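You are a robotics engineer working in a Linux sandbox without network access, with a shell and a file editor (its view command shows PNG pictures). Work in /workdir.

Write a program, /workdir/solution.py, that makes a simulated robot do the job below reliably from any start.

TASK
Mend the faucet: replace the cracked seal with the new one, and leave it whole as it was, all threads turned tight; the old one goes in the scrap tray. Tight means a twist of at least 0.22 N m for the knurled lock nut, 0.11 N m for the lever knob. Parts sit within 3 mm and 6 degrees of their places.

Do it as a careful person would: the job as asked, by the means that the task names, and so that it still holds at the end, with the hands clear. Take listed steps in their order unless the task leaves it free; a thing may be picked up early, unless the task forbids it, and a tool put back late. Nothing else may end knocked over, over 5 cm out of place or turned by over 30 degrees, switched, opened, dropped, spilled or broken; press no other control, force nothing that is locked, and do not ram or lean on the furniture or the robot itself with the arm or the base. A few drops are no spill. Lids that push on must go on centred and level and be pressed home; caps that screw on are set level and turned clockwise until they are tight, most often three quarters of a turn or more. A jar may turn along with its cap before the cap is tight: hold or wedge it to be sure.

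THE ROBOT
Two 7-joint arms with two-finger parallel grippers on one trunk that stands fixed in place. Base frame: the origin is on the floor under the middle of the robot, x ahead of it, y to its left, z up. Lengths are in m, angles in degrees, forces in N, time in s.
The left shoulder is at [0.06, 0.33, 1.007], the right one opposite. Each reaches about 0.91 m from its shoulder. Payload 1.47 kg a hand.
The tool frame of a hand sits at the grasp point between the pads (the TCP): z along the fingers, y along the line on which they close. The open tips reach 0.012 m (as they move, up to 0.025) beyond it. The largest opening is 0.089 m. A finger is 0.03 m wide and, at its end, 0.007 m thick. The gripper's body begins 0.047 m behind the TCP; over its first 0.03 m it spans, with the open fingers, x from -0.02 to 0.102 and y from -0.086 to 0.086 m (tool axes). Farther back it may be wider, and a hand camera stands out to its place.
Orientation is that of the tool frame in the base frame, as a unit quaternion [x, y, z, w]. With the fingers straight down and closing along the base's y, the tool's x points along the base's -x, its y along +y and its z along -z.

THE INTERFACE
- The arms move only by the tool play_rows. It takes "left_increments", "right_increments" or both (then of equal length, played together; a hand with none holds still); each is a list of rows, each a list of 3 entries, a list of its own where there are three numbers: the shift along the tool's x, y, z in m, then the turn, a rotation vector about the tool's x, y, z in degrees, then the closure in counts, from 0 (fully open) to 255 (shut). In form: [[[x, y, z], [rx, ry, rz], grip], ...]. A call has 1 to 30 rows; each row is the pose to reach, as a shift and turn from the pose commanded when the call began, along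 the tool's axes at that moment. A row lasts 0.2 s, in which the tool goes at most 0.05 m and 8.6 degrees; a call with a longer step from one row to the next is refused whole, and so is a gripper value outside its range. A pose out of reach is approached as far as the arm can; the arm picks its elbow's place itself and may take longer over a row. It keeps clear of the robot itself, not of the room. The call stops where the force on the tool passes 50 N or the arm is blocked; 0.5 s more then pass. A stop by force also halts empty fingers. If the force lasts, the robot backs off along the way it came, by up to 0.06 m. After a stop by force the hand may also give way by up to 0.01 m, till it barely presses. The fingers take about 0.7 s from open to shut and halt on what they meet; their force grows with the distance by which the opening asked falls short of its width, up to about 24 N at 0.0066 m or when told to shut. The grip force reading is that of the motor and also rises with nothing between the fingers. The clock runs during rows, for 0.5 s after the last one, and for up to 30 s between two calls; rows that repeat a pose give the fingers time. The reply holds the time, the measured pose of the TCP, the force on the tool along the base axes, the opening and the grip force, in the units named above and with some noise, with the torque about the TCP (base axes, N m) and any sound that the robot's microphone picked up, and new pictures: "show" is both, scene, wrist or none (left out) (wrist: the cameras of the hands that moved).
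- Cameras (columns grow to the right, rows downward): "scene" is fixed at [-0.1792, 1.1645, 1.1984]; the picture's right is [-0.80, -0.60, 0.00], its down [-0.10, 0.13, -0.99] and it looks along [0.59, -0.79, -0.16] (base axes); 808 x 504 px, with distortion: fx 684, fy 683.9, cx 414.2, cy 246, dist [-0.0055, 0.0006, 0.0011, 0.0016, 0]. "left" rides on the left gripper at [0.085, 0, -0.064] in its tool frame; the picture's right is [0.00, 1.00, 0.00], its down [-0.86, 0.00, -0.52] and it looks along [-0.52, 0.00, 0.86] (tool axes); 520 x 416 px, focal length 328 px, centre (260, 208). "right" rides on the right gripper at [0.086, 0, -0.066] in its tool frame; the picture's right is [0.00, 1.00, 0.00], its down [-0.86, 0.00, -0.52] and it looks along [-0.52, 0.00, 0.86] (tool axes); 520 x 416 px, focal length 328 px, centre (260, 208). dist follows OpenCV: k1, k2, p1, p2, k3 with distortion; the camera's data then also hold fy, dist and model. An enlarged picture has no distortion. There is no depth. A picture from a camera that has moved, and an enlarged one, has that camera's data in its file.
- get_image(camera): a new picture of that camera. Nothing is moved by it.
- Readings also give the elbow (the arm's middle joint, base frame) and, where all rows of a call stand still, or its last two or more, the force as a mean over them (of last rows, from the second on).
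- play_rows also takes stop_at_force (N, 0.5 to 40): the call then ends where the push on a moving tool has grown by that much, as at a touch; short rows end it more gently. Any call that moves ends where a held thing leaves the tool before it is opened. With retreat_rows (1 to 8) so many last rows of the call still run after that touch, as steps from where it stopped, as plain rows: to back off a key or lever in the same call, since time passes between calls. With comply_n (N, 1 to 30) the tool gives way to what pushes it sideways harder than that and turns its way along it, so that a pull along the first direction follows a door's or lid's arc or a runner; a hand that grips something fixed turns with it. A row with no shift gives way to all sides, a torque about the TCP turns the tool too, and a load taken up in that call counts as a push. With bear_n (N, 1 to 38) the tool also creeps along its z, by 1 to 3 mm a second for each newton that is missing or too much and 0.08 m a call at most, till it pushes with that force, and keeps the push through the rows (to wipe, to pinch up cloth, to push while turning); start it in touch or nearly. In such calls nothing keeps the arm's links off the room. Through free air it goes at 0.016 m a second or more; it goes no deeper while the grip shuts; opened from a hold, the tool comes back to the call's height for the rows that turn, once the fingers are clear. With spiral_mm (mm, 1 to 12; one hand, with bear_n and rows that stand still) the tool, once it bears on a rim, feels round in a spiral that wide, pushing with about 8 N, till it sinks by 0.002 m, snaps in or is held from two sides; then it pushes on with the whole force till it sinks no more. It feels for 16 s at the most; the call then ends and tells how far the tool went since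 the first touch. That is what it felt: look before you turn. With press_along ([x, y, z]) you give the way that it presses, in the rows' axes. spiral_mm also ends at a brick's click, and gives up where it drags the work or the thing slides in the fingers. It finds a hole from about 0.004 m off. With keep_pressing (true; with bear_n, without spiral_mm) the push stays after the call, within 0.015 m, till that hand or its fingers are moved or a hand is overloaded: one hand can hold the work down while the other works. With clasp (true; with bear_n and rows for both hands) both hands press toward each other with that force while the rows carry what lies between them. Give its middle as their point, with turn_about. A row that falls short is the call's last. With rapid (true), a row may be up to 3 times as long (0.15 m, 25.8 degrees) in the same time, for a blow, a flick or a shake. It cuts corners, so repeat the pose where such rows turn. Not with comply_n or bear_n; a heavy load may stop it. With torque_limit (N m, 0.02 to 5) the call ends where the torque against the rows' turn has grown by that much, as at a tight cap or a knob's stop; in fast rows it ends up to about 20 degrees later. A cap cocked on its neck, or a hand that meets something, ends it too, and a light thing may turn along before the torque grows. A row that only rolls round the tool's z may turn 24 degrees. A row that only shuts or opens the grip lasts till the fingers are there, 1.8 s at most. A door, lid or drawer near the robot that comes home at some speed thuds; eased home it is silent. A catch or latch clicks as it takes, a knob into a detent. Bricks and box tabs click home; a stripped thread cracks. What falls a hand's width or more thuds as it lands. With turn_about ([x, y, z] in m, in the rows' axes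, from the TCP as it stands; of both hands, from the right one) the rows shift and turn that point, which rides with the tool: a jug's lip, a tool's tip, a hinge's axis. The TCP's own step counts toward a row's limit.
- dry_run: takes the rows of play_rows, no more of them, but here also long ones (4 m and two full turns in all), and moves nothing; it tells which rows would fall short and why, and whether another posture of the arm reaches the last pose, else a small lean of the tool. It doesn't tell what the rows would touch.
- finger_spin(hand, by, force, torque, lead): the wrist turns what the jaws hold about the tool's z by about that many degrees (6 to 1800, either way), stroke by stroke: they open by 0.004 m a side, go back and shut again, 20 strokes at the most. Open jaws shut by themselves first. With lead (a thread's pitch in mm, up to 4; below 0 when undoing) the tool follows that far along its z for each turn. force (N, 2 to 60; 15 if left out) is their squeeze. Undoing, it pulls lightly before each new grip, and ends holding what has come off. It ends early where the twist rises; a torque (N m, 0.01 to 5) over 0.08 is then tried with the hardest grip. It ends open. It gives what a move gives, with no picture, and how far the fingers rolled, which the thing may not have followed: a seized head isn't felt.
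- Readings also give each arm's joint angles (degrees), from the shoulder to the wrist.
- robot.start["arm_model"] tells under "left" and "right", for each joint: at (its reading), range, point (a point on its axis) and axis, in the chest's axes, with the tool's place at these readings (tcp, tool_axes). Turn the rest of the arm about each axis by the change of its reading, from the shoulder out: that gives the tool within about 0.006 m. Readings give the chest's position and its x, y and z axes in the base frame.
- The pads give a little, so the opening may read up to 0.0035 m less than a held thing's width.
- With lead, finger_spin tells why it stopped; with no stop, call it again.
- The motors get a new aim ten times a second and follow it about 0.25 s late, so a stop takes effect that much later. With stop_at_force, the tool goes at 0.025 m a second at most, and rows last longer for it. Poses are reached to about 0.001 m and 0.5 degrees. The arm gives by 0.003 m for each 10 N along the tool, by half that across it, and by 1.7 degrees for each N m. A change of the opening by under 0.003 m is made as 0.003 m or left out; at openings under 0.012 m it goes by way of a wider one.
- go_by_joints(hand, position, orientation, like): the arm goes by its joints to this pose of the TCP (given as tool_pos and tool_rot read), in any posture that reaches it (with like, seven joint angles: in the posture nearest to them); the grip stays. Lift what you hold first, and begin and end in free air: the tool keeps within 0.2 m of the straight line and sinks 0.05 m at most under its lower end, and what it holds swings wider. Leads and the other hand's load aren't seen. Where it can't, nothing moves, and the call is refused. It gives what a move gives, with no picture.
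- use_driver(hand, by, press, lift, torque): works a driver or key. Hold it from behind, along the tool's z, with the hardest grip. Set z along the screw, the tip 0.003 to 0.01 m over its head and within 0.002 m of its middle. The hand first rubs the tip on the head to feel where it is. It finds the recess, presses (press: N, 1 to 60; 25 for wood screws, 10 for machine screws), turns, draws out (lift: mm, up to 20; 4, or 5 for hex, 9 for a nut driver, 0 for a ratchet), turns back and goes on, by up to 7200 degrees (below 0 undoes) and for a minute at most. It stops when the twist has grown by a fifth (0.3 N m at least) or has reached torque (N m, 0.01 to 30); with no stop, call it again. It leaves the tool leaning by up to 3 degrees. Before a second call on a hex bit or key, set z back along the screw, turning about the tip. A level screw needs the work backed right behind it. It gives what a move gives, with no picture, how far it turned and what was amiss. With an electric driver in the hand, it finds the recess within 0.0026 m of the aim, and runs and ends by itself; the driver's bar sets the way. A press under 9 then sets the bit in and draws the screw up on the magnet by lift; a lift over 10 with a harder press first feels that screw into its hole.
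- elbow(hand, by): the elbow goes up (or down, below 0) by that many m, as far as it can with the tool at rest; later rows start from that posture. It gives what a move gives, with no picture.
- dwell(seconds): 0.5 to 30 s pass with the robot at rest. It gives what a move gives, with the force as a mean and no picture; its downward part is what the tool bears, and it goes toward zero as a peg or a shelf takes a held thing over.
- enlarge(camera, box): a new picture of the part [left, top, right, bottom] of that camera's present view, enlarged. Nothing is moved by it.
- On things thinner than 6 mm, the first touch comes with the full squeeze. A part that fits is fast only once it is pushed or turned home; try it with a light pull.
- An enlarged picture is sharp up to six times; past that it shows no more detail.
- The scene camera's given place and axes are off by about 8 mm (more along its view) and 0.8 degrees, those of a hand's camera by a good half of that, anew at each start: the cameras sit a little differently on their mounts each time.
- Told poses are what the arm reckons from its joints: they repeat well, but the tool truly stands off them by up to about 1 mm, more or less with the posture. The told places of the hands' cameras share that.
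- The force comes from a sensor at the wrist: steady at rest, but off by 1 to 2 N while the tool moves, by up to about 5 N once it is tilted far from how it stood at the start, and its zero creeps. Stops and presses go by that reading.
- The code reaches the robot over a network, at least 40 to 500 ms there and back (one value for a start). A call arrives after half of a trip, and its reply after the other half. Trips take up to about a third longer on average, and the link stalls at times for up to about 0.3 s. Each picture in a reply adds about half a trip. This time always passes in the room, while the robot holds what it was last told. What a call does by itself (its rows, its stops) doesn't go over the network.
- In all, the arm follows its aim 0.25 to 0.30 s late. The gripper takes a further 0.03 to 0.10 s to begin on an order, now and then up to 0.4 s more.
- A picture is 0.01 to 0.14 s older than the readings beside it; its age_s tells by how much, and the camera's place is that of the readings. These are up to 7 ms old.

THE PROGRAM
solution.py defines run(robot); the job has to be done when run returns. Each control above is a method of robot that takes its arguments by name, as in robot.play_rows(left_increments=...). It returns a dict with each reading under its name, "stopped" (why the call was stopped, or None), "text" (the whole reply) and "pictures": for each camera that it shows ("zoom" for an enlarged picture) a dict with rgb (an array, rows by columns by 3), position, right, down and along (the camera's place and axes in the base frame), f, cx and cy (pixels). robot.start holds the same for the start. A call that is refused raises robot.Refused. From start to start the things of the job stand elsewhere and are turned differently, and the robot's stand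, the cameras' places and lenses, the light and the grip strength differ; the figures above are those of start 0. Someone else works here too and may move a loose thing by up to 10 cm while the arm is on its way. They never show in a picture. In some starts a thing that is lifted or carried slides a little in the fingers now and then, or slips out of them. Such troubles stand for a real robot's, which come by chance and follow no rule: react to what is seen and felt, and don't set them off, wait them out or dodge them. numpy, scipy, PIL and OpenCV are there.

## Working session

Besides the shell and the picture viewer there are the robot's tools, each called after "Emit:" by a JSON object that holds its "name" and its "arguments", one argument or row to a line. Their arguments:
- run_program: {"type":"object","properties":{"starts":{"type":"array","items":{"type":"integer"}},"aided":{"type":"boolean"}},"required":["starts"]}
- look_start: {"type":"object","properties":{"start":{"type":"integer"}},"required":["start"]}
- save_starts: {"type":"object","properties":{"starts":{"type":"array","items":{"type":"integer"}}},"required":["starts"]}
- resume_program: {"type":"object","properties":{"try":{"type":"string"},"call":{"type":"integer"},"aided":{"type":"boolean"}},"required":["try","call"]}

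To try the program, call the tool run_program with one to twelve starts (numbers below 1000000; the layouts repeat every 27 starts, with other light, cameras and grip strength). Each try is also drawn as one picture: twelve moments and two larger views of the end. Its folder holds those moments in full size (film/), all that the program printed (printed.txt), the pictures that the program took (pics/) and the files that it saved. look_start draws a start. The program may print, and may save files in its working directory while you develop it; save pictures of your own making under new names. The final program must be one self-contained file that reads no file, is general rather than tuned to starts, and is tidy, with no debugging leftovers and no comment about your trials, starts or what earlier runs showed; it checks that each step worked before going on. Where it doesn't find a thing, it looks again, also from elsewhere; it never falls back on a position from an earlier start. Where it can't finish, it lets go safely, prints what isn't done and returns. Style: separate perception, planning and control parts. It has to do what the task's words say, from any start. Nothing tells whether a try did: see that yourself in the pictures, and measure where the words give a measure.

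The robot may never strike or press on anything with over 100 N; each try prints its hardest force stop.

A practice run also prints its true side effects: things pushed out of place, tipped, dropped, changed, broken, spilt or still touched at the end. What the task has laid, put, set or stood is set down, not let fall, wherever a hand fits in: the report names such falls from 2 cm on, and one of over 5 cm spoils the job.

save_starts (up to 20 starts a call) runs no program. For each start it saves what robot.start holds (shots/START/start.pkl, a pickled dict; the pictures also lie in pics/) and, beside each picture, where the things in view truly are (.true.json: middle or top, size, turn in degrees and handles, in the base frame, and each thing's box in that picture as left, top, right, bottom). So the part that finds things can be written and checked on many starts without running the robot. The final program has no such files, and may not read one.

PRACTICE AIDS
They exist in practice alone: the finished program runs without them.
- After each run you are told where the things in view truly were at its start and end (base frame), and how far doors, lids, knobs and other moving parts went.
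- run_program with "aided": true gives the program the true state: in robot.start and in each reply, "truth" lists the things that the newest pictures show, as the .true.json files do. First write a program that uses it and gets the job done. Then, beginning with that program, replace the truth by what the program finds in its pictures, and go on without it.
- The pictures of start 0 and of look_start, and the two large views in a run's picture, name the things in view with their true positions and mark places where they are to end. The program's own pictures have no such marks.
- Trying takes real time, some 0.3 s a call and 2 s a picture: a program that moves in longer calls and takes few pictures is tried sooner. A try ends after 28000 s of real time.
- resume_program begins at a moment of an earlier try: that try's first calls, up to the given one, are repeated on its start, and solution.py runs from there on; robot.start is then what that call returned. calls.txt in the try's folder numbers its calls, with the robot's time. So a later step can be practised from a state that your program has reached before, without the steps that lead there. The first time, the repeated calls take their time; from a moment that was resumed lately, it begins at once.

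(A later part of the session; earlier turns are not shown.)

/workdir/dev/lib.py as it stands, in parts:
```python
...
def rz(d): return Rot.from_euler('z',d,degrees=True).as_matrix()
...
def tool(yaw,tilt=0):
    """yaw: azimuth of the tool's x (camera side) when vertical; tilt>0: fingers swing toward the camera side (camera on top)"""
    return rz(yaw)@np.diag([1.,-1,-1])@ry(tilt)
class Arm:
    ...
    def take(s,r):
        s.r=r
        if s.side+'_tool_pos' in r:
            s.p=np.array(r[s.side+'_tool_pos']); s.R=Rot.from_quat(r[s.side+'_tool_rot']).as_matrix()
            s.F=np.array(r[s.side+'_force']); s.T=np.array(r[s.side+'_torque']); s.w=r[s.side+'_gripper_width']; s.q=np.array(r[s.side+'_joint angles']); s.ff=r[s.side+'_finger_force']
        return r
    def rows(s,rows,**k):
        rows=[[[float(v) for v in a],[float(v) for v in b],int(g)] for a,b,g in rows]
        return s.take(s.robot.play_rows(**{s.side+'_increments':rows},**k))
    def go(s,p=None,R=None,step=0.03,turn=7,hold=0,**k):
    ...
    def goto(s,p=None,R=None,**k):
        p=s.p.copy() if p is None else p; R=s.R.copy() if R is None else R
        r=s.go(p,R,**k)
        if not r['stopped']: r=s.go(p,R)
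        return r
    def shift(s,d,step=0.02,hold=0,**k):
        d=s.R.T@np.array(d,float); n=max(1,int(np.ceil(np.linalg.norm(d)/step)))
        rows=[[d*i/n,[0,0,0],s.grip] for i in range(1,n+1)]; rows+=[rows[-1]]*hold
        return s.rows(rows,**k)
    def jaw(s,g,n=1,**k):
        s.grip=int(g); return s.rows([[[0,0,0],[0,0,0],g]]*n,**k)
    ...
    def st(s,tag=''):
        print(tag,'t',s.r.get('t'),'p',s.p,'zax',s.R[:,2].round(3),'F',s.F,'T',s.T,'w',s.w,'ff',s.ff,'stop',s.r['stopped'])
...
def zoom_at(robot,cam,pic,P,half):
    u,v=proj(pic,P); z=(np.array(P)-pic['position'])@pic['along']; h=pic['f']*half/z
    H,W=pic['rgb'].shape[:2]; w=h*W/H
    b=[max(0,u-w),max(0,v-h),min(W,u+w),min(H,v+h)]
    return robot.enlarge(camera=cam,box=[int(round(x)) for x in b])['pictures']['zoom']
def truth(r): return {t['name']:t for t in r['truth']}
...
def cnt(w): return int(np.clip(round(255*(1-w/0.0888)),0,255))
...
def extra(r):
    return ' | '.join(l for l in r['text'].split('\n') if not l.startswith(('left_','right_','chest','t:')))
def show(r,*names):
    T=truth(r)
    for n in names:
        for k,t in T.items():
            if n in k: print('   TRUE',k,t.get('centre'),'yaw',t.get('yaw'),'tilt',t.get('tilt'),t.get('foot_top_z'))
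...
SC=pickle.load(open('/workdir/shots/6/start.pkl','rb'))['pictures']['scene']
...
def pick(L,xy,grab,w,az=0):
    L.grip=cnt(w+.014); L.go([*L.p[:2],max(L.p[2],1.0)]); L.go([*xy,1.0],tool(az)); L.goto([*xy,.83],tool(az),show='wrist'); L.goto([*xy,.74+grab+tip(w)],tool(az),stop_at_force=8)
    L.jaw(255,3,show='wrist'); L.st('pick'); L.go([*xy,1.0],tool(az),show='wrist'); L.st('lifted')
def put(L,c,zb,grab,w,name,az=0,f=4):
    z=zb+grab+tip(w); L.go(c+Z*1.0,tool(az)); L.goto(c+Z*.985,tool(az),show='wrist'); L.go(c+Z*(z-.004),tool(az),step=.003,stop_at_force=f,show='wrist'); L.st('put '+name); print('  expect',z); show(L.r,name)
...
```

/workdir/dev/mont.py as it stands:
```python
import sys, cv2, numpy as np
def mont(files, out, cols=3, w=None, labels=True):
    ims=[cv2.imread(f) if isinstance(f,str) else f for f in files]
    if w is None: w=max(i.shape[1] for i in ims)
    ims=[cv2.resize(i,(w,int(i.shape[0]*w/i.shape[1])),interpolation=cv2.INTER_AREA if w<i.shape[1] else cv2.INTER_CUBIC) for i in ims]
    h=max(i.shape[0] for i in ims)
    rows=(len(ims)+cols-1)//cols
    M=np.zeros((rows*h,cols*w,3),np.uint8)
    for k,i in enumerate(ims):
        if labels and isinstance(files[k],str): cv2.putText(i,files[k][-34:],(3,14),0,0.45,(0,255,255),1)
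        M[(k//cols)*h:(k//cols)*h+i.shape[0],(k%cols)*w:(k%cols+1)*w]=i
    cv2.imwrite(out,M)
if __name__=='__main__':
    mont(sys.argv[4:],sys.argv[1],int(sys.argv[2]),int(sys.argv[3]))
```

```bash
cd /workdir; ls runs | tail -2; cut -c1-200 runs/$(ls runs | tail -1)/printed.txt | head -28
```

```text
025_start6
026_start6
   TRUE swivel spout [0.74, 0.391, 1.007] yaw -73.0 tilt 1 [0.955, 1.059]
   TRUE blue top seal [0.765, 0.311, 1.012] yaw -109.0 tilt 1 [1.007, 1.016]
  centre True True gap 0.0061 [0.6436 0.233  0.946 ]
  centre True True gap 0.0065 [0.6439 0.2323 0.9458]
   TRUE swivel spout [0.641, 0.239, 0.94] yaw -70.0 tilt 1 [0.887, 0.994]
[0.6433 0.2333 0.872 ]
in t 698.3 p [0.6434 0.2328 0.9365] zax [ 0.125 -0.349 -0.929] F [ 0.   0.7 -2.4] T [0.07 0.04 0.  ] w 0.0204 ff 27.9 stop stopped in row 13 (left hand): the force on the tool changed by as much as wa
on post t 699.8 p [0.6434 0.2332 0.9363] zax [ 0.127 -0.35  -0.928] F [-0.7  1.3 -2.1] T [0.08 0.   0.01] w 0.0204 ff 27.8 stop stopped in row 3 (left hand): the force on the tool changed by as much a
   TRUE swivel spout [0.641, 0.24, 0.93] yaw -70.0 tilt 3 [0.873, 0.987]
   TRUE blue top seal [0.67, 0.161, 0.939] yaw -106.0 tilt 3 [0.932, 0.945]
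   TRUE swivel spout [0.641, 0.247, 0.909] yaw -71.0 tilt 12 [0.835, 0.982]
   TRUE blue top seal [0.666, 0.172, 0.93] yaw -105.0 tilt 12 [0.918, 0.942]
pick t 719.4 p [0.5002 0.3396 0.7627] zax [ 0.004  0.006 -1.   ] F [0.3 0.  0.1] T [0.   0.03 0.  ] w 0.0532 ff 27.7 stop None
lifted t 722.2 p [0.4994 0.3396 1.0001] zax [-0.    -0.002 -1.   ] F [ 0.6  0.5 -0.3] T [-0.09  0.07 -0.02] w 0.0532 ff 28.4 stop None
put glide t 730.9 p [0.6703 0.1596 0.9602] zax [ 0.  0. -1.] F [-0.1  0.1  0.6] T [-0.02 -0.05  0.  ] w 0.0532 ff 27.4 stop stopped in row 10 (left hand): the force on the tool changed by as much as w
  expect 0.8990679648422388
   TRUE glide ring [0.669, 0.159, 0.942] yaw -89.0 tilt 0 [0.937, 0.947]
   TRUE glide ring [0.669, 0.159, 0.942] yaw -89.0 tilt 0 [0.937, 0.947]
   TRUE swivel spout [0.647, 0.249, 0.908] yaw -74.0 tilt 13 [0.833, 0.983]
   TRUE blue top seal [0.667, 0.173, 0.93] yaw -109.0 tilt 13 [0.918, 0.941]
pick t 747.8 p [0.4999 0.2598 0.7634] zax [ 0.  0. -1.] F [0.1 0.2 0.2] T [-0.07 -0.01  0.  ] w 0.0504 ff 28.2 stop None
lifted t 750.5 p [0.5002 0.2606 1.0005] zax [-0.002 -0.    -1.   ] F [ 0.2  0.3 -1. ] T [-0.04  0.01  0.  ] w 0.0504 ff 27.8 stop None
put nut t 758.3 p [0.6702 0.1598 0.9696] zax [ 0.  0. -1.] F [0.2 0.3 0.5] T [-0.08 -0.01 -0.01] w 0.0504 ff 27.6 stop stopped in row 7 (left hand): the force on the tool changed by as much as was ask
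  expect 0.917550778659381
   TRUE knurled lock nut [0.67, 0.16, 0.953] yaw 1.0 tilt 0 [0.946, 0.959]
0 779.0 [0.6696 0.1596 0.9682] [-0.06  0.03 -0.01] 0.0748 fingers rolled: 360.0 | strokes: 3
   TRUE knurled lock nut [0.67, 0.159, 0.951] yaw 1.0 tilt 1 [0.945, 0.958]
   TRUE swivel spout [0.65, 0.25, 0.907] yaw -76.0 tilt 13 [0.833, 0.981]
```

```bash
cd /workdir
cat > solution.py <<'E'
import sys; sys.path.insert(0,'/workdir/dev')
from lib import *
def run(robot):
    L=Arm(robot,'left'); sc=SC; L.grip=255
    c=np.array([.67,.16,0])
    hub=L.R.T@(np.array([.765,.31,.752])-L.p)
    L.shift([0,0,.07],step=0.004,stop_at_force=15); r=L.shift([0,0,.135],show='wrist'); show(r,'spout','blue')
    az=-70; R=tool(az,20.7)
    def at(z,o=(0,0)): return c+[*o,z]-R@hub
    L.goto(at(.96),R); L.goto(at(.889),R,step=.006,stop_at_force=3); show(robot.get_image(camera='left'),'spout')
    F0=np.array(L.take(robot.dwell(seconds=1))['left_force'])
    rng=np.random.default_rng(0)
    for k in range(22):
        o=rng.uniform(-.0015,.0015,2)
        L.go(at(.887,o),R); r=L.shift(-Z*.010,step=.001,stop_at_force=1.5); s=r['stopped']
        h=(L.p+L.R@hub-c)*1000; L.take(robot.dwell(seconds=.5)); print(k,h.round(1),'stop' if s else 'IN',(L.F-F0).round(1))
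        L.shift(Z*(.888-h[2]/1000),step=.003)
    show(robot.get_image(camera='left'),'spout')
    for o in [(.001,0),(0,.0015),(-.001,-.001),(0,-.0015)]:
        L.go(at(.886,o),R); rows=[[L.R.T@(np.array([np.cos(i*1.05),np.sin(i*1.05),0])*.0015*min(1,i/12)*(i<19)),[0,0,0],255] for i in range(1,21)]
        r=L.rows(rows,bear_n=2,press_along=[float(v) for v in L.R.T@-Z]); print(o,((L.p+L.R@hub-c)*1000).round(1),(L.F-F0).round(1),r['stopped']); show(robot.get_image(camera='left'),'spout')
        L.shift(Z*(.888-(L.p+L.R@hub)[2]),step=.003,stop_at_force=6)
E
```

```text
(no output)
```

Emit:
{"name": "resume_program", "arguments": {
  "try": "019_start6",
  "call": 320,
  "aided": true
}}

```text
start 6: the program ran to its end; ended at 868 s after 113 calls; force stops 0; side effects: fc spout is still touched; picture: runs/027_start6/film.png
truly, at the start (base frame, m): new seal middle [0.603, 0.048, 0.744], turned -57.0 degrees; swivel spout middle [0.641, 0.238, 0.868], turned -70.0 degrees; blue top seal middle [0.67, 0.16, 0.871], turned -90.0 degrees; glide ring middle [0.67, 0.16, 0.88], turned -90.0 degrees; dome cover middle [0.67, 0.16, 0.905], turned -90.0 degrees; faucet lever middle [0.67, 0.129, 0.923], turned -90.0 degrees; knurled lock nut middle [0.67, 0.16, 0.891], turned -90.0 degrees; lever knob middle [0.67, 0.16, 0.943], turned -90.0 degrees; cracked seal middle [0.67, 0.16, 0.812], turned -90.0 degrees; scrap tray top [0.612, -0.07, 0.743], turned -13.0 degrees
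truly, at the end (base frame, m): new seal middle [0.671, 0.16, 0.812], turned -101.0 degrees; swivel spout middle [0.641, 0.237, 0.937], turned -70.0 degrees; blue top seal middle [0.669, 0.157, 0.944], turned -106.0 degrees; glide ring middle [0.5, 0.339, 0.744], turned -89.0 degrees; dome cover middle [0.501, 0.179, 0.747], turned -90.0 degrees; faucet lever middle [0.5, -0.003, 0.751], turned -90.0 degrees; knurled lock nut middle [0.5, 0.26, 0.746], turned 1.0 degrees; lever knob middle [0.5, 0.1, 0.75], turned -177.0 degrees; cracked seal middle [0.604, -0.071, 0.748], turned -138.0 degrees; scrap tray top [0.612, -0.07, 0.743], turned -13.0 degrees; scrap tray middle [0.612, -0.07, 0.754], turned -13.0 degrees; faucet leaflet middle [0.922, -0.03, 0.873], turned -93.0 degrees
   TRUE swivel spout [0.74, 0.391, 1.007] yaw -73.0 tilt 1 [0.955, 1.059]
   TRUE blue top seal [0.765, 0.311, 1.012] yaw -109.0 tilt 1 [1.007, 1.017]
   TRUE swivel spout [0.641, 0.238, 0.941] yaw -70.0 tilt 0 [0.89, 0.993]
0 [  0.3  -0.3 876.7] IN [-0.7  0.5  0.2]
1 [ -2.   -1.6 883.8] stop [0.4 0.7 0.6]
2 [  1.    0.5 877.1] IN [-0.6  0.1  0.3]
3 [  0.1   0.4 877.5] IN [-0.5  0.3  0.2]
4 [ -0.7   1.5 877. ] IN [0.1 0.4 0.3]
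5 [  1.3  -1.5 883.1] stop [-0.6  0.7  0.3]
6 [  0.7  -0.5 882.3] stop [-1.1  0.4  0.8]
7 [  1.1  -1.4 883. ] stop [-0.4  1.4  0.9]
8 [  1.4  -0.1 882. ] stop [-0.8  0.5  0.2]
9 [ -0.1  -0.3 881.5] stop [-0.5  0.4  0. ]
10 [ -1.4  -0.2 881.7] stop [-0.3  0.8  0.5]
11 [  1.    1.4 880.6] stop [-0.7  0.7  0.1]
12 [ -0.2   0.6 880.9] stop [0.  1.5 0.5]
13 [  1.    2.4 879.8] stop [-0.4  0.3  0. ]
14 [  0.9   0.2 881.4] stop [-0.3  0.8 -0.3]
15 [  0.5  -0.1 886.3] stop [-0.4  0.8  0.2]
16 [ -0.6   1.1 880.2] stop [-0.4  0.9  0.2]
17 [ -0.2   0.  885.7] stop [-0.2  0.9 -0.2]
18 [  0.3   1.1 880.7] stop [-0.5  0.6  0.1]
19 [  0.5  -0.7 886.3] stop [-0.5  0.5 -0.1]
20 [  0.2  -0.4 882. ] stop [-0.4  0.9  0.3]
21 [ -0.1  -0.6 882.1] stop [-0.5  1.1  0.2]
   TRUE swivel spout [0.641, 0.238, 0.938] yaw -70.0 tilt 3 [0.882, 0.994]
(0.001, 0) [  1.2   1.  880.7] [-0.6  2.7  1.6] None
   TRUE swivel spout [0.642, 0.239, 0.931] yaw -70.0 tilt 3 [0.874, 0.988]
(0, 0.0015) [  0.1   2.4 874.9] [-1.3  1.8  0.4] None
   TRUE swivel spout [0.641, 0.241, 0.924] yaw -70.0 tilt 4 [0.867, 0.982]
(-0.001, -0.001) [ -0.5   0.6 880.5] [-0.3  2.5  2.1] None
   TRUE swivel spout [0.64, 0.238, 0.931] yaw -70.0 tilt 4 [0.873, 0.988]
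(0, -0.0015) [ -0.2  -0.8 882.2] [-1.7  3.8  2.1] None
   TRUE swivel spout [0.641, 0.238, 0.932] yaw -70.0 tilt 3 [0.875, 0.989]
```

```bash
cd /workdir; cut -c1-200 runs/$(ls runs | tail -1)/printed.txt | head -4
```

```text
   TRUE swivel spout [0.74, 0.391, 1.007] yaw -73.0 tilt 1 [0.955, 1.059]
   TRUE blue top seal [0.765, 0.311, 1.012] yaw -109.0 tilt 1 [1.007, 1.017]
   TRUE swivel spout [0.641, 0.238, 0.941] yaw -70.0 tilt 0 [0.89, 0.993]
0 [  0.3  -0.3 876.7] IN [-0.7  0.5  0.2]
```

```bash
cd /workdir
cat > solution.py <<'E'
import sys; sys.path.insert(0,'/workdir/dev')
from lib import *
def run(robot):
    L=Arm(robot,'left'); sc=SC; L.grip=255
    c=np.array([.67,.16,0])
    hub=L.R.T@(np.array([.765,.31,.752])-L.p)
    L.shift([0,0,.07],step=0.004,stop_at_force=15); r=L.shift([0,0,.135],show='wrist'); show(r,'spout','blue')
    az=-70; R=tool(az,20.7)
    def at(z,o=(0,0)): return c+[*o,z]-R@hub
    L.goto(at(.96),R); L.goto(at(.889),R,step=.006,stop_at_force=3)
    for o in [(.002,-.001),(.002,-.001),(-.002,.001),(0,.0028),(0,.0005),(0,.001),(0,0)]:
        L.go(at(.8865,o),R); r=L.shift(-Z*.008,step=.0003,stop_at_force=1); s=r['stopped']; h=(L.p+L.R@hub-c)*1000; print(h.round(1),'stop' if s else 'IN',L.F)
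        if not s: break
        L.shift(Z*(.887-h[2]/1000),step=.003)
    r=L.shift(-Z*.066,step=0.0023,stop_at_force=3,show='wrist'); L.st('on post'); show(r,'spout','blue'); print(L.p+L.R@hub)
    if (L.p+L.R@hub)[2]>.82: return
    r=L.jaw(cnt(.04),2,show='wrist'); L.shift(Z*.15)
    pick(L,(.5,.339),.001,.053); put(L,c,.876,.001,.053,'glide'); r=L.jaw(cnt(.065),2,show='wrist'); show(r,'glide','spout','blue')
    pick(L,(.5,.26),.001,.05); put(L,c,.893,.001,.05,'nut'); zoom_at(robot,'scene',sc,c+Z*.89,0.04)
    if L.w<.04: return
    for k in range(9):
        r=L.take(robot.finger_spin(hand='left',by=360,lead=1.5,torque=0.3)); print(k,r['t'],L.p,L.T,L.w,extra(r)[:330]); r2=robot.get_image(camera='left'); show(r2,'nut','spout')
        if abs(r['fingers rolled'])<300: break
    zoom_at(robot,'scene',sc,c+Z*.89,0.04)
E
```

```text
(no output)
```

Emit:
{"name": "resume_program", "arguments": {
  "try": "019_start6",
  "call": 320,
  "aided": true
}}

```text
start 6: the program ran to its end; ended at 712 s after 28 calls; force stops 0; side effects: fc spout is still touched; picture: runs/028_start6/film.png
truly, at the start (base frame, m): new seal middle [0.603, 0.048, 0.744], turned -57.0 degrees; swivel spout middle [0.641, 0.238, 0.868], turned -70.0 degrees; blue top seal middle [0.67, 0.16, 0.871], turned -90.0 degrees; glide ring middle [0.67, 0.16, 0.88], turned -90.0 degrees; dome cover middle [0.67, 0.16, 0.905], turned -90.0 degrees; faucet lever middle [0.67, 0.129, 0.923], turned -90.0 degrees; knurled lock nut middle [0.67, 0.16, 0.891], turned -90.0 degrees; lever knob middle [0.67, 0.16, 0.943], turned -90.0 degrees; cracked seal middle [0.67, 0.16, 0.812], turned -90.0 degrees; scrap tray top [0.612, -0.07, 0.743], turned -13.0 degrees
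truly, at the end (base frame, m): new seal middle [0.671, 0.16, 0.812], turned -101.0 degrees; swivel spout middle [0.641, 0.241, 0.932], turned -70.0 degrees; blue top seal middle [0.669, 0.167, 0.955], turned -108.0 degrees; glide ring middle [0.5, 0.339, 0.744], turned -89.0 degrees; dome cover middle [0.501, 0.179, 0.747], turned -90.0 degrees; faucet lever middle [0.5, -0.003, 0.751], turned -90.0 degrees; knurled lock nut middle [0.5, 0.26, 0.746], turned 1.0 degrees; lever knob middle [0.5, 0.1, 0.75], turned -177.0 degrees; cracked seal middle [0.604, -0.071, 0.748], turned -138.0 degrees; scrap tray top [0.612, -0.07, 0.743], turned -13.0 degrees; scrap tray middle [0.612, -0.07, 0.754], turned -13.0 degrees; faucet leaflet middle [0.922, -0.03, 0.873], turned -93.0 degrees
   TRUE swivel spout [0.741, 0.391, 1.003] yaw -73.0 tilt 8 [0.937, 1.068]
   TRUE blue top seal [0.765, 0.312, 1.018] yaw -109.0 tilt 8 [1.008, 1.027]
[  1.6   1.9 889.6] stop [-0.4  1.1 -2.3]
[  1.8   2.9 888.1] stop [-0.4  1.  -1.8]
[ -1.3   2.3 887.7] stop [-0.4  2.4 -1.1]
[ -1.    2.9 887. ] stop [-1.5  2.8 -1.4]
[ -1.1   2.9 887. ] stop [ 0.   1.4 -2.4]
[ -0.    3.2 886.8] stop [-0.1  2.8 -2.4]
[ -0.2   3.  886.9] stop [-0.1  1.5 -2.7]
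on post t 711.7 p [0.6433 0.2341 0.9438] zax [ 0.122 -0.325 -0.938] F [ 0.2  0.6 -2.4] T [0.01 0.04 0.  ] w 0.0204 ff 28.0 stop stopped in row 3 (left hand): the force on the tool changed by as much as was asked; the commanded pose now lies on the row's line, as far along as the tool got
   TRUE swivel spout [0.641, 0.241, 0.932] yaw -70.0 tilt 14 [0.857, 1.007]
   TRUE blue top seal [0.669, 0.167, 0.955] yaw -108.0 tilt 14 [0.942, 0.968]
[0.6702 0.1634 0.8868]
```

```bash
cd /workdir; cut -c1-170 runs/$(ls runs | tail -1)/printed.txt | head -30
```

```text
   TRUE swivel spout [0.741, 0.391, 1.003] yaw -73.0 tilt 8 [0.937, 1.068]
   TRUE blue top seal [0.765, 0.312, 1.018] yaw -109.0 tilt 8 [1.008, 1.027]
[  1.6   1.9 889.6] stop [-0.4  1.1 -2.3]
[  1.8   2.9 888.1] stop [-0.4  1.  -1.8]
[ -1.3   2.3 887.7] stop [-0.4  2.4 -1.1]
[ -1.    2.9 887. ] stop [-1.5  2.8 -1.4]
[ -1.1   2.9 887. ] stop [ 0.   1.4 -2.4]
[ -0.    3.2 886.8] stop [-0.1  2.8 -2.4]
[ -0.2   3.  886.9] stop [-0.1  1.5 -2.7]
on post t 711.7 p [0.6433 0.2341 0.9438] zax [ 0.122 -0.325 -0.938] F [ 0.2  0.6 -2.4] T [0.01 0.04 0.  ] w 0.0204 ff 28.0 stop stopped in row 3 (left hand): the force on
   TRUE swivel spout [0.641, 0.241, 0.932] yaw -70.0 tilt 14 [0.857, 1.007]
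   TRUE blue top seal [0.669, 0.167, 0.955] yaw -108.0 tilt 14 [0.942, 0.968]
[0.6702 0.1634 0.8868]
```

```bash
cd /workdir
python3 - <<'E'
s=open('solution.py').read()
s=s.replace("    az=-70; R=tool(az,20.7)","    if truth(r)['swivel spout']['tilt']>2 or truth(r)['swivel spout']['centre'][2]<1.003: return\n    az=-70; R=tool(az,20.7)")
open('solution.py','w').write(s)
E
```

```text
(no output)
```

Emit:
{"name": "resume_program", "arguments": {
  "try": "019_start6",
  "call": 320,
  "aided": true
}}

```text
start 6: the program ran to its end; ended at 711 s after 18 calls; force stops 0; side effects: fc spout is still touched; picture: runs/029_start6/film.png
truly, at the start (base frame, m): new seal middle [0.603, 0.048, 0.744], turned -57.0 degrees; swivel spout middle [0.641, 0.238, 0.868], turned -70.0 degrees; blue top seal middle [0.67, 0.16, 0.871], turned -90.0 degrees; glide ring middle [0.67, 0.16, 0.88], turned -90.0 degrees; dome cover middle [0.67, 0.16, 0.905], turned -90.0 degrees; faucet lever middle [0.67, 0.129, 0.923], turned -90.0 degrees; knurled lock nut middle [0.67, 0.16, 0.891], turned -90.0 degrees; lever knob middle [0.67, 0.16, 0.943], turned -90.0 degrees; cracked seal middle [0.67, 0.16, 0.812], turned -90.0 degrees; scrap tray top [0.612, -0.07, 0.743], turned -13.0 degrees
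truly, at the end (base frame, m): new seal middle [0.671, 0.16, 0.812], turned -101.0 degrees; swivel spout middle [0.641, 0.241, 0.906], turned -70.0 degrees; blue top seal middle [0.671, 0.159, 0.915], turned -105.0 degrees; glide ring middle [0.5, 0.339, 0.744], turned -89.0 degrees; dome cover middle [0.501, 0.179, 0.747], turned -90.0 degrees; faucet lever middle [0.5, -0.003, 0.751], turned -90.0 degrees; knurled lock nut middle [0.5, 0.26, 0.746], turned 1.0 degrees; lever knob middle [0.5, 0.1, 0.75], turned -177.0 degrees; cracked seal middle [0.604, -0.071, 0.748], turned -138.0 degrees; scrap tray top [0.612, -0.07, 0.743], turned -13.0 degrees; scrap tray middle [0.612, -0.07, 0.754], turned -13.0 degrees; faucet leaflet middle [0.922, -0.03, 0.873], turned -93.0 degrees
   TRUE swivel spout [0.74, 0.391, 1.007] yaw -73.0 tilt 1 [0.955, 1.059]
   TRUE blue top seal [0.765, 0.311, 1.012] yaw -109.0 tilt 1 [1.007, 1.016]
[  2.   -1.3 883.6] stop [-0.4  0.2 -2.2]
[  3.   -1.6 885.3] stop [-0.2  0.5 -2.8]
[ -1.9   1.4 881.6] stop [ 0.2  0.4 -2.4]
[ -0.8   2.2 879.2] IN [ 0.4  0.  -2.7]
on post t 710.8 p [0.6435 0.2339 0.9125] zax [ 0.113 -0.335 -0.936] F [ 0.4 -0.2 -2. ] T [ 0.04 -0.02  0.01] w 0.0204 ff 27.9 stop stopped in row 12 (left hand): the force on the tool changed by as much as was asked; the commanded pose now lies on the row's line, as far along as the tool got
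   TRUE swivel spout [0.641, 0.241, 0.906] yaw -70.0 tilt 3 [0.849, 0.963]
   TRUE blue top seal [0.671, 0.159, 0.915] yaw -105.0 tilt 3 [0.908, 0.921]
[0.6695 0.1624 0.856 ]
```

```bash
cd /workdir; cut -c1-170 runs/$(ls runs | tail -1)/printed.txt | head -32
```

```text
   TRUE swivel spout [0.74, 0.391, 1.007] yaw -73.0 tilt 1 [0.955, 1.059]
   TRUE blue top seal [0.765, 0.311, 1.012] yaw -109.0 tilt 1 [1.007, 1.016]
[  2.   -1.3 883.6] stop [-0.4  0.2 -2.2]
[  3.   -1.6 885.3] stop [-0.2  0.5 -2.8]
[ -1.9   1.4 881.6] stop [ 0.2  0.4 -2.4]
[ -0.8   2.2 879.2] IN [ 0.4  0.  -2.7]
on post t 710.8 p [0.6435 0.2339 0.9125] zax [ 0.113 -0.335 -0.936] F [ 0.4 -0.2 -2. ] T [ 0.04 -0.02  0.01] w 0.0204 ff 27.9 stop stopped in row 12 (left hand): the forc
   TRUE swivel spout [0.641, 0.241, 0.906] yaw -70.0 tilt 3 [0.849, 0.963]
   TRUE blue top seal [0.671, 0.159, 0.915] yaw -105.0 tilt 3 [0.908, 0.921]
[0.6695 0.1624 0.856 ]
```

```bash
cd /workdir; cat > solution.py <<'E'
import sys; sys.path.insert(0,'/workdir/dev')
from lib import *
def run(robot):
    L=Arm(robot,'left'); sc=SC; L.grip=255
    az=-73; u=rz(az)@[-1,0,0]; pg=np.array([.765,.31,0])
    def dw():
        L.take(robot.dwell(seconds=1)); return np.r_[L.F@u,L.F[2],L.T@L.R[:,1]]
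    def tl():
        T=truth(robot.get_image(camera='left'))['swivel spout']; return round((T['foot_top_z'][1]-T['foot_top_z'][0]-.102)/.0037,1),T['yaw']
    for d,th,deep in [(.078,22,0),(.062,34,0),(.062,34,.008),(.062,50,0)]:
        L.jaw(cnt(.04),2); R=tool(az,th); p=pg+u*d+Z*(.7755+d*.404)+R[:,2]*deep
        L.goto(p,R); z=dw(); L.jaw(255,3); L.shift(Z*.012,step=.004); print(d,th,deep,'load',(dw()-z).round(3),tl()); robot.get_image(camera='left')
        z=dw()
        for a in (-5,-3,8,4,4):
            L.rows([[[0,0,0],[0,a*i/5,0],255] for i in range(1,6)]); print('   turn',a,(dw()-z).round(3),tl())
        L.rows([[[0,0,0],[0,-4*i/5,0],255] for i in range(1,6)]); L.shift(-Z*.012,step=.002,stop_at_force=3)
E
```

```text
(no output)
```

Emit:
{"name": "resume_program", "arguments": {
  "try": "019_start6",
  "call": 320,
  "aided": true
}}

```text
start 6: the program ran to its end; ended at 832 s after 108 calls; force stops 1, the hardest at 68 N; side effects: fc spout is still touched; picture: runs/030_start6/film.png
truly, at the start (base frame, m): new seal middle [0.603, 0.048, 0.744], turned -57.0 degrees; swivel spout middle [0.641, 0.238, 0.868], turned -70.0 degrees; blue top seal middle [0.67, 0.16, 0.871], turned -90.0 degrees; glide ring middle [0.67, 0.16, 0.88], turned -90.0 degrees; dome cover middle [0.67, 0.16, 0.905], turned -90.0 degrees; faucet lever middle [0.67, 0.129, 0.923], turned -90.0 degrees; knurled lock nut middle [0.67, 0.16, 0.891], turned -90.0 degrees; lever knob middle [0.67, 0.16, 0.943], turned -90.0 degrees; cracked seal middle [0.67, 0.16, 0.812], turned -90.0 degrees; scrap tray top [0.612, -0.07, 0.743], turned -13.0 degrees
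truly, at the end (base frame, m): new seal middle [0.671, 0.16, 0.812], turned -101.0 degrees; swivel spout middle [0.749, 0.393, 0.801], turned -79.0 degrees; blue top seal middle [0.765, 0.31, 0.807], turned -113.0 degrees; glide ring middle [0.5, 0.339, 0.744], turned -89.0 degrees; dome cover middle [0.501, 0.179, 0.747], turned -90.0 degrees; faucet lever middle [0.5, -0.003, 0.751], turned -90.0 degrees; knurled lock nut middle [0.5, 0.26, 0.746], turned 1.0 degrees; lever knob middle [0.5, 0.1, 0.75], turned -177.0 degrees; cracked seal middle [0.604, -0.071, 0.748], turned -138.0 degrees; scrap tray top [0.612, -0.07, 0.743], turned -13.0 degrees; faucet leaflet middle [0.922, -0.03, 0.873], turned -93.0 degrees
0.078 22 0 load [ 0.088 -3.1   -0.07 ] (-0.0, -73.0)
   turn -5 [-1.801 -0.2    0.05 ] (0.5, -73.0)
   turn -3 [-1.347 -0.3    0.092] (-0.0, -73.0)
   turn 8 [ 2.072  0.2   -0.061] (1.4, -73.0)
   turn 4 [ 2.484  0.4   -0.122] (0.3, -73.0)
   turn 4 [ 2.287 -0.5   -0.222] (-0.0, -73.0)
0.062 34 0 load [ -1.584 -12.7    -0.144] (1.4, -73.0)
   turn -5 [0.696 0.5   1.277] (-0.0, -73.0)
   turn -3 [-0.04   1.3    1.346] (-0.0, -73.0)
   turn 8 [-0.582 -0.5   -0.039] (0.8, -73.0)
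   turn 4 [-1.952  2.4   -1.353] (0.8, -73.0)
   turn 4 [-2.964  7.8   -1.86 ] (0.8, -73.0)
0.062 34 0.008 load [ -0.771 -12.5    -0.003] (1.6, -75.0)
   turn -5 [0.842 0.5   1.83 ] (-0.3, -74.0)
   turn -3 [0.609 1.    2.079] (-0.0, -74.0)
   turn 8 [-4.375 -0.3   -0.346] (1.4, -74.0)
   turn 4 [-6.362  0.5   -2.198] (1.4, -74.0)
   turn 4 [-7.541  8.    -2.429] (1.4, -74.0)
0.062 50 0 load [ 0.337 -1.8    0.155] (1.6, -79.0)
   turn -5 [0.316 0.    0.023] (1.6, -79.0)
   turn -3 [0.295 0.    0.022] (1.6, -79.0)
   turn 8 [ 0.308  0.4   -0.021] (1.6, -79.0)
   turn 4 [0.375 0.2   0.005] (1.6, -79.0)
   turn 4 [-0.074  2.9   -0.278] (1.6, -79.0)
```

```bash
cd /workdir
cat > solution.py <<'E'
import sys; sys.path.insert(0,'/workdir/dev')
from lib import *
def run(robot):
    L=Arm(robot,'left'); sc=SC; L.grip=255
    az=-73; pg=np.array([.765,.31,0])
    def dw():
        L.take(robot.dwell(seconds=.5)); return round(L.T@L.R[:,1],2)
    for d,th,deep in [(.078,34,0),(.062,22,0),(.070,28,0),(.078,22,.005),(.078,22,-.005),(.078,26,0),(.09,22,0),(.062,34,0),(.062,30,.004)]:
        u=rz(az)@[-1,0,0]
        L.jaw(cnt(.04),2); R=tool(az,th); p=pg+u*d+Z*(.7755+d*.404)+R[:,2]*deep
        L.goto(p,R,stop_at_force=8); z=dw(); L.jaw(255,3); L.shift(Z*.006,step=.004); out=[dw()-z]
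        for a in (-5,10,-5):
            L.rows([[[0,0,0],[0,a*i/5,0],255] for i in range(1,6)]); out.append(dw()-z)
        r=L.shift(-Z*.006,step=.002,stop_at_force=3,show='wrist'); az=truth(r)['swivel spout']['yaw']; print(d,th,deep,L.w,np.round(out,2),az)
    zoom_at(robot,'scene',sc,L.p,0.07)
E
```

```text
(no output)
```

Emit:
{"name": "resume_program", "arguments": {
  "try": "019_start6",
  "call": 320,
  "aided": true
}}

```text
start 6: the program ran to its end; ended at 871 s after 126 calls; force stops 0; side effects: fc spout is still touched; picture: runs/031_start6/film.png
truly, at the start (base frame, m): new seal middle [0.603, 0.048, 0.744], turned -57.0 degrees; swivel spout middle [0.641, 0.238, 0.868], turned -70.0 degrees; blue top seal middle [0.67, 0.16, 0.871], turned -90.0 degrees; glide ring middle [0.67, 0.16, 0.88], turned -90.0 degrees; dome cover middle [0.67, 0.16, 0.905], turned -90.0 degrees; faucet lever middle [0.67, 0.129, 0.923], turned -90.0 degrees; knurled lock nut middle [0.67, 0.16, 0.891], turned -90.0 degrees; lever knob middle [0.67, 0.16, 0.943], turned -90.0 degrees; cracked seal middle [0.67, 0.16, 0.812], turned -90.0 degrees; scrap tray top [0.612, -0.07, 0.743], turned -13.0 degrees
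truly, at the end (base frame, m): new seal middle [0.671, 0.16, 0.812], turned -101.0 degrees; swivel spout middle [0.743, 0.391, 0.801], turned -75.0 degrees; blue top seal middle [0.765, 0.31, 0.807], turned -108.0 degrees; glide ring middle [0.5, 0.339, 0.744], turned -89.0 degrees; dome cover middle [0.501, 0.179, 0.747], turned -90.0 degrees; faucet lever middle [0.5, -0.003, 0.751], turned -90.0 degrees; knurled lock nut middle [0.5, 0.26, 0.746], turned 1.0 degrees; lever knob middle [0.5, 0.1, 0.75], turned -177.0 degrees; cracked seal middle [0.604, -0.071, 0.748], turned -138.0 degrees; scrap tray top [0.612, -0.07, 0.743], turned -13.0 degrees; faucet leaflet middle [0.922, -0.03, 0.873], turned -93.0 degrees
0.078 34 0 0.0204 [-0.02  0.25 -2.15  0.31] -73.0
0.062 22 0 0.0204 [-0.03  0.23 -0.38  0.07] -73.0
0.07 28 0 0.0204 [-0.06  0.08 -1.63  0.  ] -74.0
0.078 22 0.005 0.0204 [ 0.06  0.02 -0.15  0.01] -74.0
0.078 22 -0.005 0.0204 [-0.04  0.02 -0.18  0.04] -74.0
0.078 26 0 0.0204 [-0.02  0.1  -0.12  0.08] -74.0
0.09 22 0 0.0204 [ 0.    0.28 -0.21  0.17] -74.0
0.062 34 0 0.0204 [-0.16  0.22 -2.24  0.04] -75.0
0.062 30 0.004 0.0204 [-0.1   0.94 -2.76  0.12] -75.0
```

```bash
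cd /workdir; D=runs/$(ls runs | tail -1); python3 dev/mont.py dev/m.png 3 480 $(ls $D/pics/*left.png | tail -2) $D/pics/*zoom.png
```

```text
(no output)
```

View /workdir/dev/m.png

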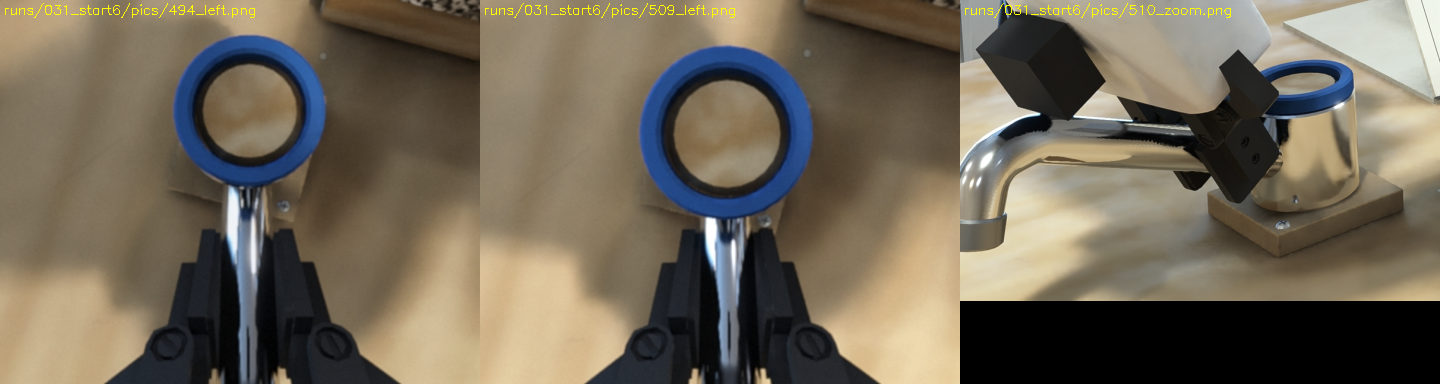

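```bash
cd /workdir
cat > solution.py <<'E'
import sys; sys.path.insert(0,'/workdir/dev')
from lib import *
def run(robot):
    L=Arm(robot,'left'); sc=SC; L.grip=255
    c=np.array([.67,.16,0])
    hub=L.R.T@(np.array([.765,.31,.752])-L.p)
    L.shift([0,0,.07],step=0.004,stop_at_force=15); r=L.shift([0,0,.135],show='wrist'); show(r,'spout','blue')
    if truth(r)['swivel spout']['tilt']>2 or truth(r)['swivel spout']['centre'][2]<1.003: return
    az=-70; R=tool(az,20.3)
    def at(z,o=(0,0)): return c+[*o,z]-R@hub
    L.goto(at(.96),R); L.goto(at(.889),R,step=.006,stop_at_force=3)
    for o in [(0,.0005),(0,.001),(0,0)]:
        L.go(at(.8865,o),R); r=L.shift(-Z*.008,step=.0003,stop_at_force=1); s=r['stopped']; h=(L.p+L.R@hub-c)*1000; print(h.round(1),'stop' if s else 'IN',L.F)
        if not s: break
        L.shift(Z*(.887-h[2]/1000),step=.003)
    r=L.shift(-Z*.066,step=0.0023,stop_at_force=3,show='wrist'); L.st('on post'); show(r,'spout','blue'); print(L.p+L.R@hub)
    if (L.p+L.R@hub)[2]>.82: return
    r=L.jaw(cnt(.04),2,show='wrist'); L.shift(Z*.15)
    pick(L,(.5,.339),.001,.053); put(L,c,.876,.001,.053,'glide'); r=L.jaw(cnt(.065),2,show='wrist'); show(r,'glide','spout','blue')
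    pick(L,(.5,.26),.001,.05); put(L,c,.893,.001,.05,'nut'); zoom_at(robot,'scene',sc,c+Z*.89,0.04)
    if L.w<.04: return
    for k in range(9):
        r=L.take(robot.finger_spin(hand='left',by=360,lead=1.5,torque=0.3)); print(k,r['t'],L.p,L.T,L.w,extra(r)[:330]); r2=robot.get_image(camera='left'); show(r2,'nut','spout')
        if abs(r['fingers rolled'])<300: break
    zoom_at(robot,'scene',sc,c+Z*.89,0.04)
E
```

```text
(no output)
```

Emit:
{"name": "resume_program", "arguments": {
  "try": "019_start6",
  "call": 320,
  "aided": true
}}

```text
start 6: the program ran to its end; ended at 706 s after 16 calls; force stops 0; side effects: fc spout is still touched; picture: runs/032_start6/film.png
truly, at the start (base frame, m): new seal middle [0.603, 0.048, 0.744], turned -57.0 degrees; swivel spout middle [0.641, 0.238, 0.868], turned -70.0 degrees; blue top seal middle [0.67, 0.16, 0.871], turned -90.0 degrees; glide ring middle [0.67, 0.16, 0.88], turned -90.0 degrees; dome cover middle [0.67, 0.16, 0.905], turned -90.0 degrees; faucet lever middle [0.67, 0.129, 0.923], turned -90.0 degrees; knurled lock nut middle [0.67, 0.16, 0.891], turned -90.0 degrees; lever knob middle [0.67, 0.16, 0.943], turned -90.0 degrees; cracked seal middle [0.67, 0.16, 0.812], turned -90.0 degrees; scrap tray top [0.612, -0.07, 0.743], turned -13.0 degrees
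truly, at the end (base frame, m): new seal middle [0.671, 0.16, 0.812], turned -101.0 degrees; swivel spout middle [0.642, 0.238, 0.931], turned -70.0 degrees; blue top seal middle [0.67, 0.16, 0.94], turned -106.0 degrees; glide ring middle [0.5, 0.339, 0.744], turned -89.0 degrees; dome cover middle [0.501, 0.179, 0.747], turned -90.0 degrees; faucet lever middle [0.5, -0.003, 0.751], turned -90.0 degrees; knurled lock nut middle [0.5, 0.26, 0.746], turned 1.0 degrees; lever knob middle [0.5, 0.1, 0.75], turned -177.0 degrees; cracked seal middle [0.604, -0.071, 0.748], turned -138.0 degrees; scrap tray top [0.612, -0.07, 0.743], turned -13.0 degrees; scrap tray middle [0.612, -0.07, 0.754], turned -13.0 degrees; faucet leaflet middle [0.922, -0.03, 0.873], turned -93.0 degrees
   TRUE swivel spout [0.74, 0.391, 1.007] yaw -73.0 tilt 1 [0.955, 1.059]
   TRUE blue top seal [0.765, 0.311, 1.012] yaw -109.0 tilt 1 [1.007, 1.017]
[  0.8   0.7 881.8] stop [-0.3  0.1 -2.2]
[  1.1   0.8 881.9] stop [ 0.1  0.8 -1.9]
[  0.4   0.9 882. ] stop [ 0.1  0.5 -2.7]
on post t 705.1 p [0.644  0.2318 0.9386] zax [ 0.121 -0.325 -0.938] F [ 0.4  1.  -2.2] T [0.03 0.03 0.01] w 0.0204 ff 28.1 stop stopped in row 5 (left hand): the force on the tool changed by as much as was asked; the commanded pose now lies on the row's line, as far along as the tool got
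   TRUE swivel spout [0.642, 0.238, 0.931] yaw -70.0 tilt 4 [0.874, 0.989]
   TRUE blue top seal [0.67, 0.16, 0.94] yaw -106.0 tilt 4 [0.934, 0.947]
[0.6708 0.1611 0.8815]
```

```bash
cd /workdir; cut -c1-170 runs/$(ls runs | tail -1)/printed.txt | head -32
```

```text
   TRUE swivel spout [0.74, 0.391, 1.007] yaw -73.0 tilt 1 [0.955, 1.059]
   TRUE blue top seal [0.765, 0.311, 1.012] yaw -109.0 tilt 1 [1.007, 1.017]
[  0.8   0.7 881.8] stop [-0.3  0.1 -2.2]
[  1.1   0.8 881.9] stop [ 0.1  0.8 -1.9]
[  0.4   0.9 882. ] stop [ 0.1  0.5 -2.7]
on post t 705.1 p [0.644  0.2318 0.9386] zax [ 0.121 -0.325 -0.938] F [ 0.4  1.  -2.2] T [0.03 0.03 0.01] w 0.0204 ff 28.1 stop stopped in row 5 (left hand): the force on
   TRUE swivel spout [0.642, 0.238, 0.931] yaw -70.0 tilt 4 [0.874, 0.989]
   TRUE blue top seal [0.67, 0.16, 0.94] yaw -106.0 tilt 4 [0.934, 0.947]
[0.6708 0.1611 0.8815]
```

```bash
cd /workdir
sed -i 's/for o in \[(0,.0005),(0,.001),(0,0)\]:/for o in [(-.0004,.001),(-.001,.0015),(0,.0025)]:/; s/step=.0003,stop_at_force=1)/step=.001,stop_at_force=3)/; s/R=tool(az,20.3)/R=tool(az,20.0)/' solution.py; grep -n "for o in" solution.py
```

```text
12:    for o in [(-.0004,.001),(-.001,.0015),(0,.0025)]:
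```

Emit:
{"name": "resume_program", "arguments": {
  "try": "019_start6",
  "call": 320,
  "aided": true
}}

```text
start 6: the program ran to its end; ended at 950 s after 52 calls; force stops 0; side effects: none; picture: runs/033_start6/film.png
truly, at the start (base frame, m): new seal middle [0.603, 0.048, 0.744], turned -57.0 degrees; swivel spout middle [0.641, 0.238, 0.868], turned -70.0 degrees; blue top seal middle [0.67, 0.16, 0.871], turned -90.0 degrees; glide ring middle [0.67, 0.16, 0.88], turned -90.0 degrees; dome cover middle [0.67, 0.16, 0.905], turned -90.0 degrees; faucet lever middle [0.67, 0.129, 0.923], turned -90.0 degrees; knurled lock nut middle [0.67, 0.16, 0.891], turned -90.0 degrees; lever knob middle [0.67, 0.16, 0.943], turned -90.0 degrees; cracked seal middle [0.67, 0.16, 0.812], turned -90.0 degrees; scrap tray top [0.612, -0.07, 0.743], turned -13.0 degrees
truly, at the end (base frame, m): new seal middle [0.67, 0.161, 0.812], turned -104.0 degrees; swivel spout middle [0.65, 0.241, 0.868], turned -76.0 degrees; blue top seal middle [0.67, 0.159, 0.871], turned -113.0 degrees; glide ring middle [0.67, 0.159, 0.88], turned -94.0 degrees; dome cover middle [0.501, 0.179, 0.747], turned -90.0 degrees; faucet lever middle [0.5, -0.003, 0.751], turned -90.0 degrees; knurled lock nut middle [0.67, 0.16, 0.891], turned 0.0 degrees; lever knob middle [0.5, 0.1, 0.75], turned -177.0 degrees; cracked seal middle [0.604, -0.071, 0.748], turned -138.0 degrees; scrap tray top [0.612, -0.07, 0.743], turned -13.0 degrees; scrap tray middle [0.612, -0.07, 0.754], turned -13.0 degrees; faucet leaflet middle [0.922, -0.03, 0.873], turned -93.0 degrees
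2] yaw -111.0 tilt 2 [0.867, 0.878]
pick t 746.1 p [0.5009 0.2599 0.7645] zax [ 0.004  0.006 -1.   ] F [0.2 0.1 0.2] T [-0.05 -0.01  0.  ] w 0.0504 ff 27.4 stop None
lifted t 748.9 p [0.4991 0.2615 0.999 ] zax [-0.002 -0.008 -1.   ] F [ 0.1  0.2 -1.6] T [-0.03 -0.01  0.  ] w 0.0504 ff 28.1 stop None
put nut t 760.1 p [0.6705 0.1601 0.9183] zax [ 0.  0. -1.] F [0.  0.8 0.4] T [-0.09 -0.01  0.01] w 0.0504 ff 27.6 stop stopped in row 25 (left hand): the force on the tool changed by as much as was asked; the commanded pose now lies on the row's line, as far along as the tool got
  expect 0.916550778659381
   TRUE knurled lock nut [0.67, 0.16, 0.9] yaw 1.0 tilt 0 [0.894, 0.907]
0 780.8 [0.6701 0.1601 0.9169] [-0.07  0.03 -0.01] 0.0748 fingers rolled: 360.0 | strokes: 3
   TRUE knurled lock nut [0.67, 0.16, 0.899] yaw 0.0 tilt 0 [0.892, 0.905]
   TRUE swivel spout [0.648, 0.241, 0.866] yaw -75.0 tilt 2 [0.812, 0.92]
1 810.1 [0.6701 0.1601 0.9154] [-0.06  0.01  0.  ] 0.0748 fingers rolled: 360.0 | strokes: 3
   TRUE knurled lock nut [0.67, 0.16, 0.897] yaw 1.0 tilt 0 [0.891, 0.904]
   TRUE swivel spout [0.648, 0.241, 0.866] yaw -75.0 tilt 2 [0.812, 0.92]
2 839.4 [0.6688 0.1612 0.9141] [-0.13 -0.03  0.  ] 0.0748 fingers rolled: 360.0 | strokes: 3
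   TRUE knurled lock nut [0.67, 0.16, 0.896] yaw 1.0 tilt 0 [0.889, 0.902]
   TRUE swivel spout [0.648, 0.241, 0.866] yaw -75.0 tilt 2 [0.812, 0.92]
3 869.0 [0.6705 0.1601 0.9131] [-0.09 -0.07 -0.01] 0.0748 fingers rolled: 360.0 | strokes: 3
   TRUE knurled lock nut [0.67, 0.16, 0.894] yaw 0.0 tilt 0 [0.888, 0.901]
   TRUE swivel spout [0.648, 0.241, 0.866] yaw -75.0 tilt 2 [0.812, 0.92]
4 898.5 [0.6699 0.1599 0.9113] [-0.12 -0.01 -0.01] 0.0748 fingers rolled: 360.0 | strokes: 3
   TRUE knurled lock nut [0.67, 0.16, 0.893] yaw 0.0 tilt 0 [0.886, 0.899]
   TRUE swivel spout [0.648, 0.241, 0.866] yaw -75.0 tilt 2 [0.812, 0.92]
5 935.6 [0.6697 0.1599 0.91  ] [-0.12 -0.01 -0.02] 0.0748 fingers rolled: 312.0 | strokes: 4 | stopped: the twist at the wrist rose to the torque asked for
   TRUE knurled lock nut [0.67, 0.16, 0.891] yaw 0.0 tilt 0 [0.885, 0.898]
   TRUE swivel spout [0.65, 0.241, 0.868] yaw -76.0 tilt 0 [0.817, 0.919]
6 948.6 [0.67   0.1604 0.9096] [-0.15 -0.03 -0.01] 0.0748 fingers rolled: 0.0 | strokes: 2 | stopped: the twist at the wrist rose to the torque asked for
   TRUE knurled lock nut [0.67, 0.16, 0.891] yaw 0.0 tilt 0 [0.885, 0.898]
   TRUE swivel spout [0.65, 0.241, 0.868] yaw -76.0 tilt 0 [0.817, 0.919]
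```

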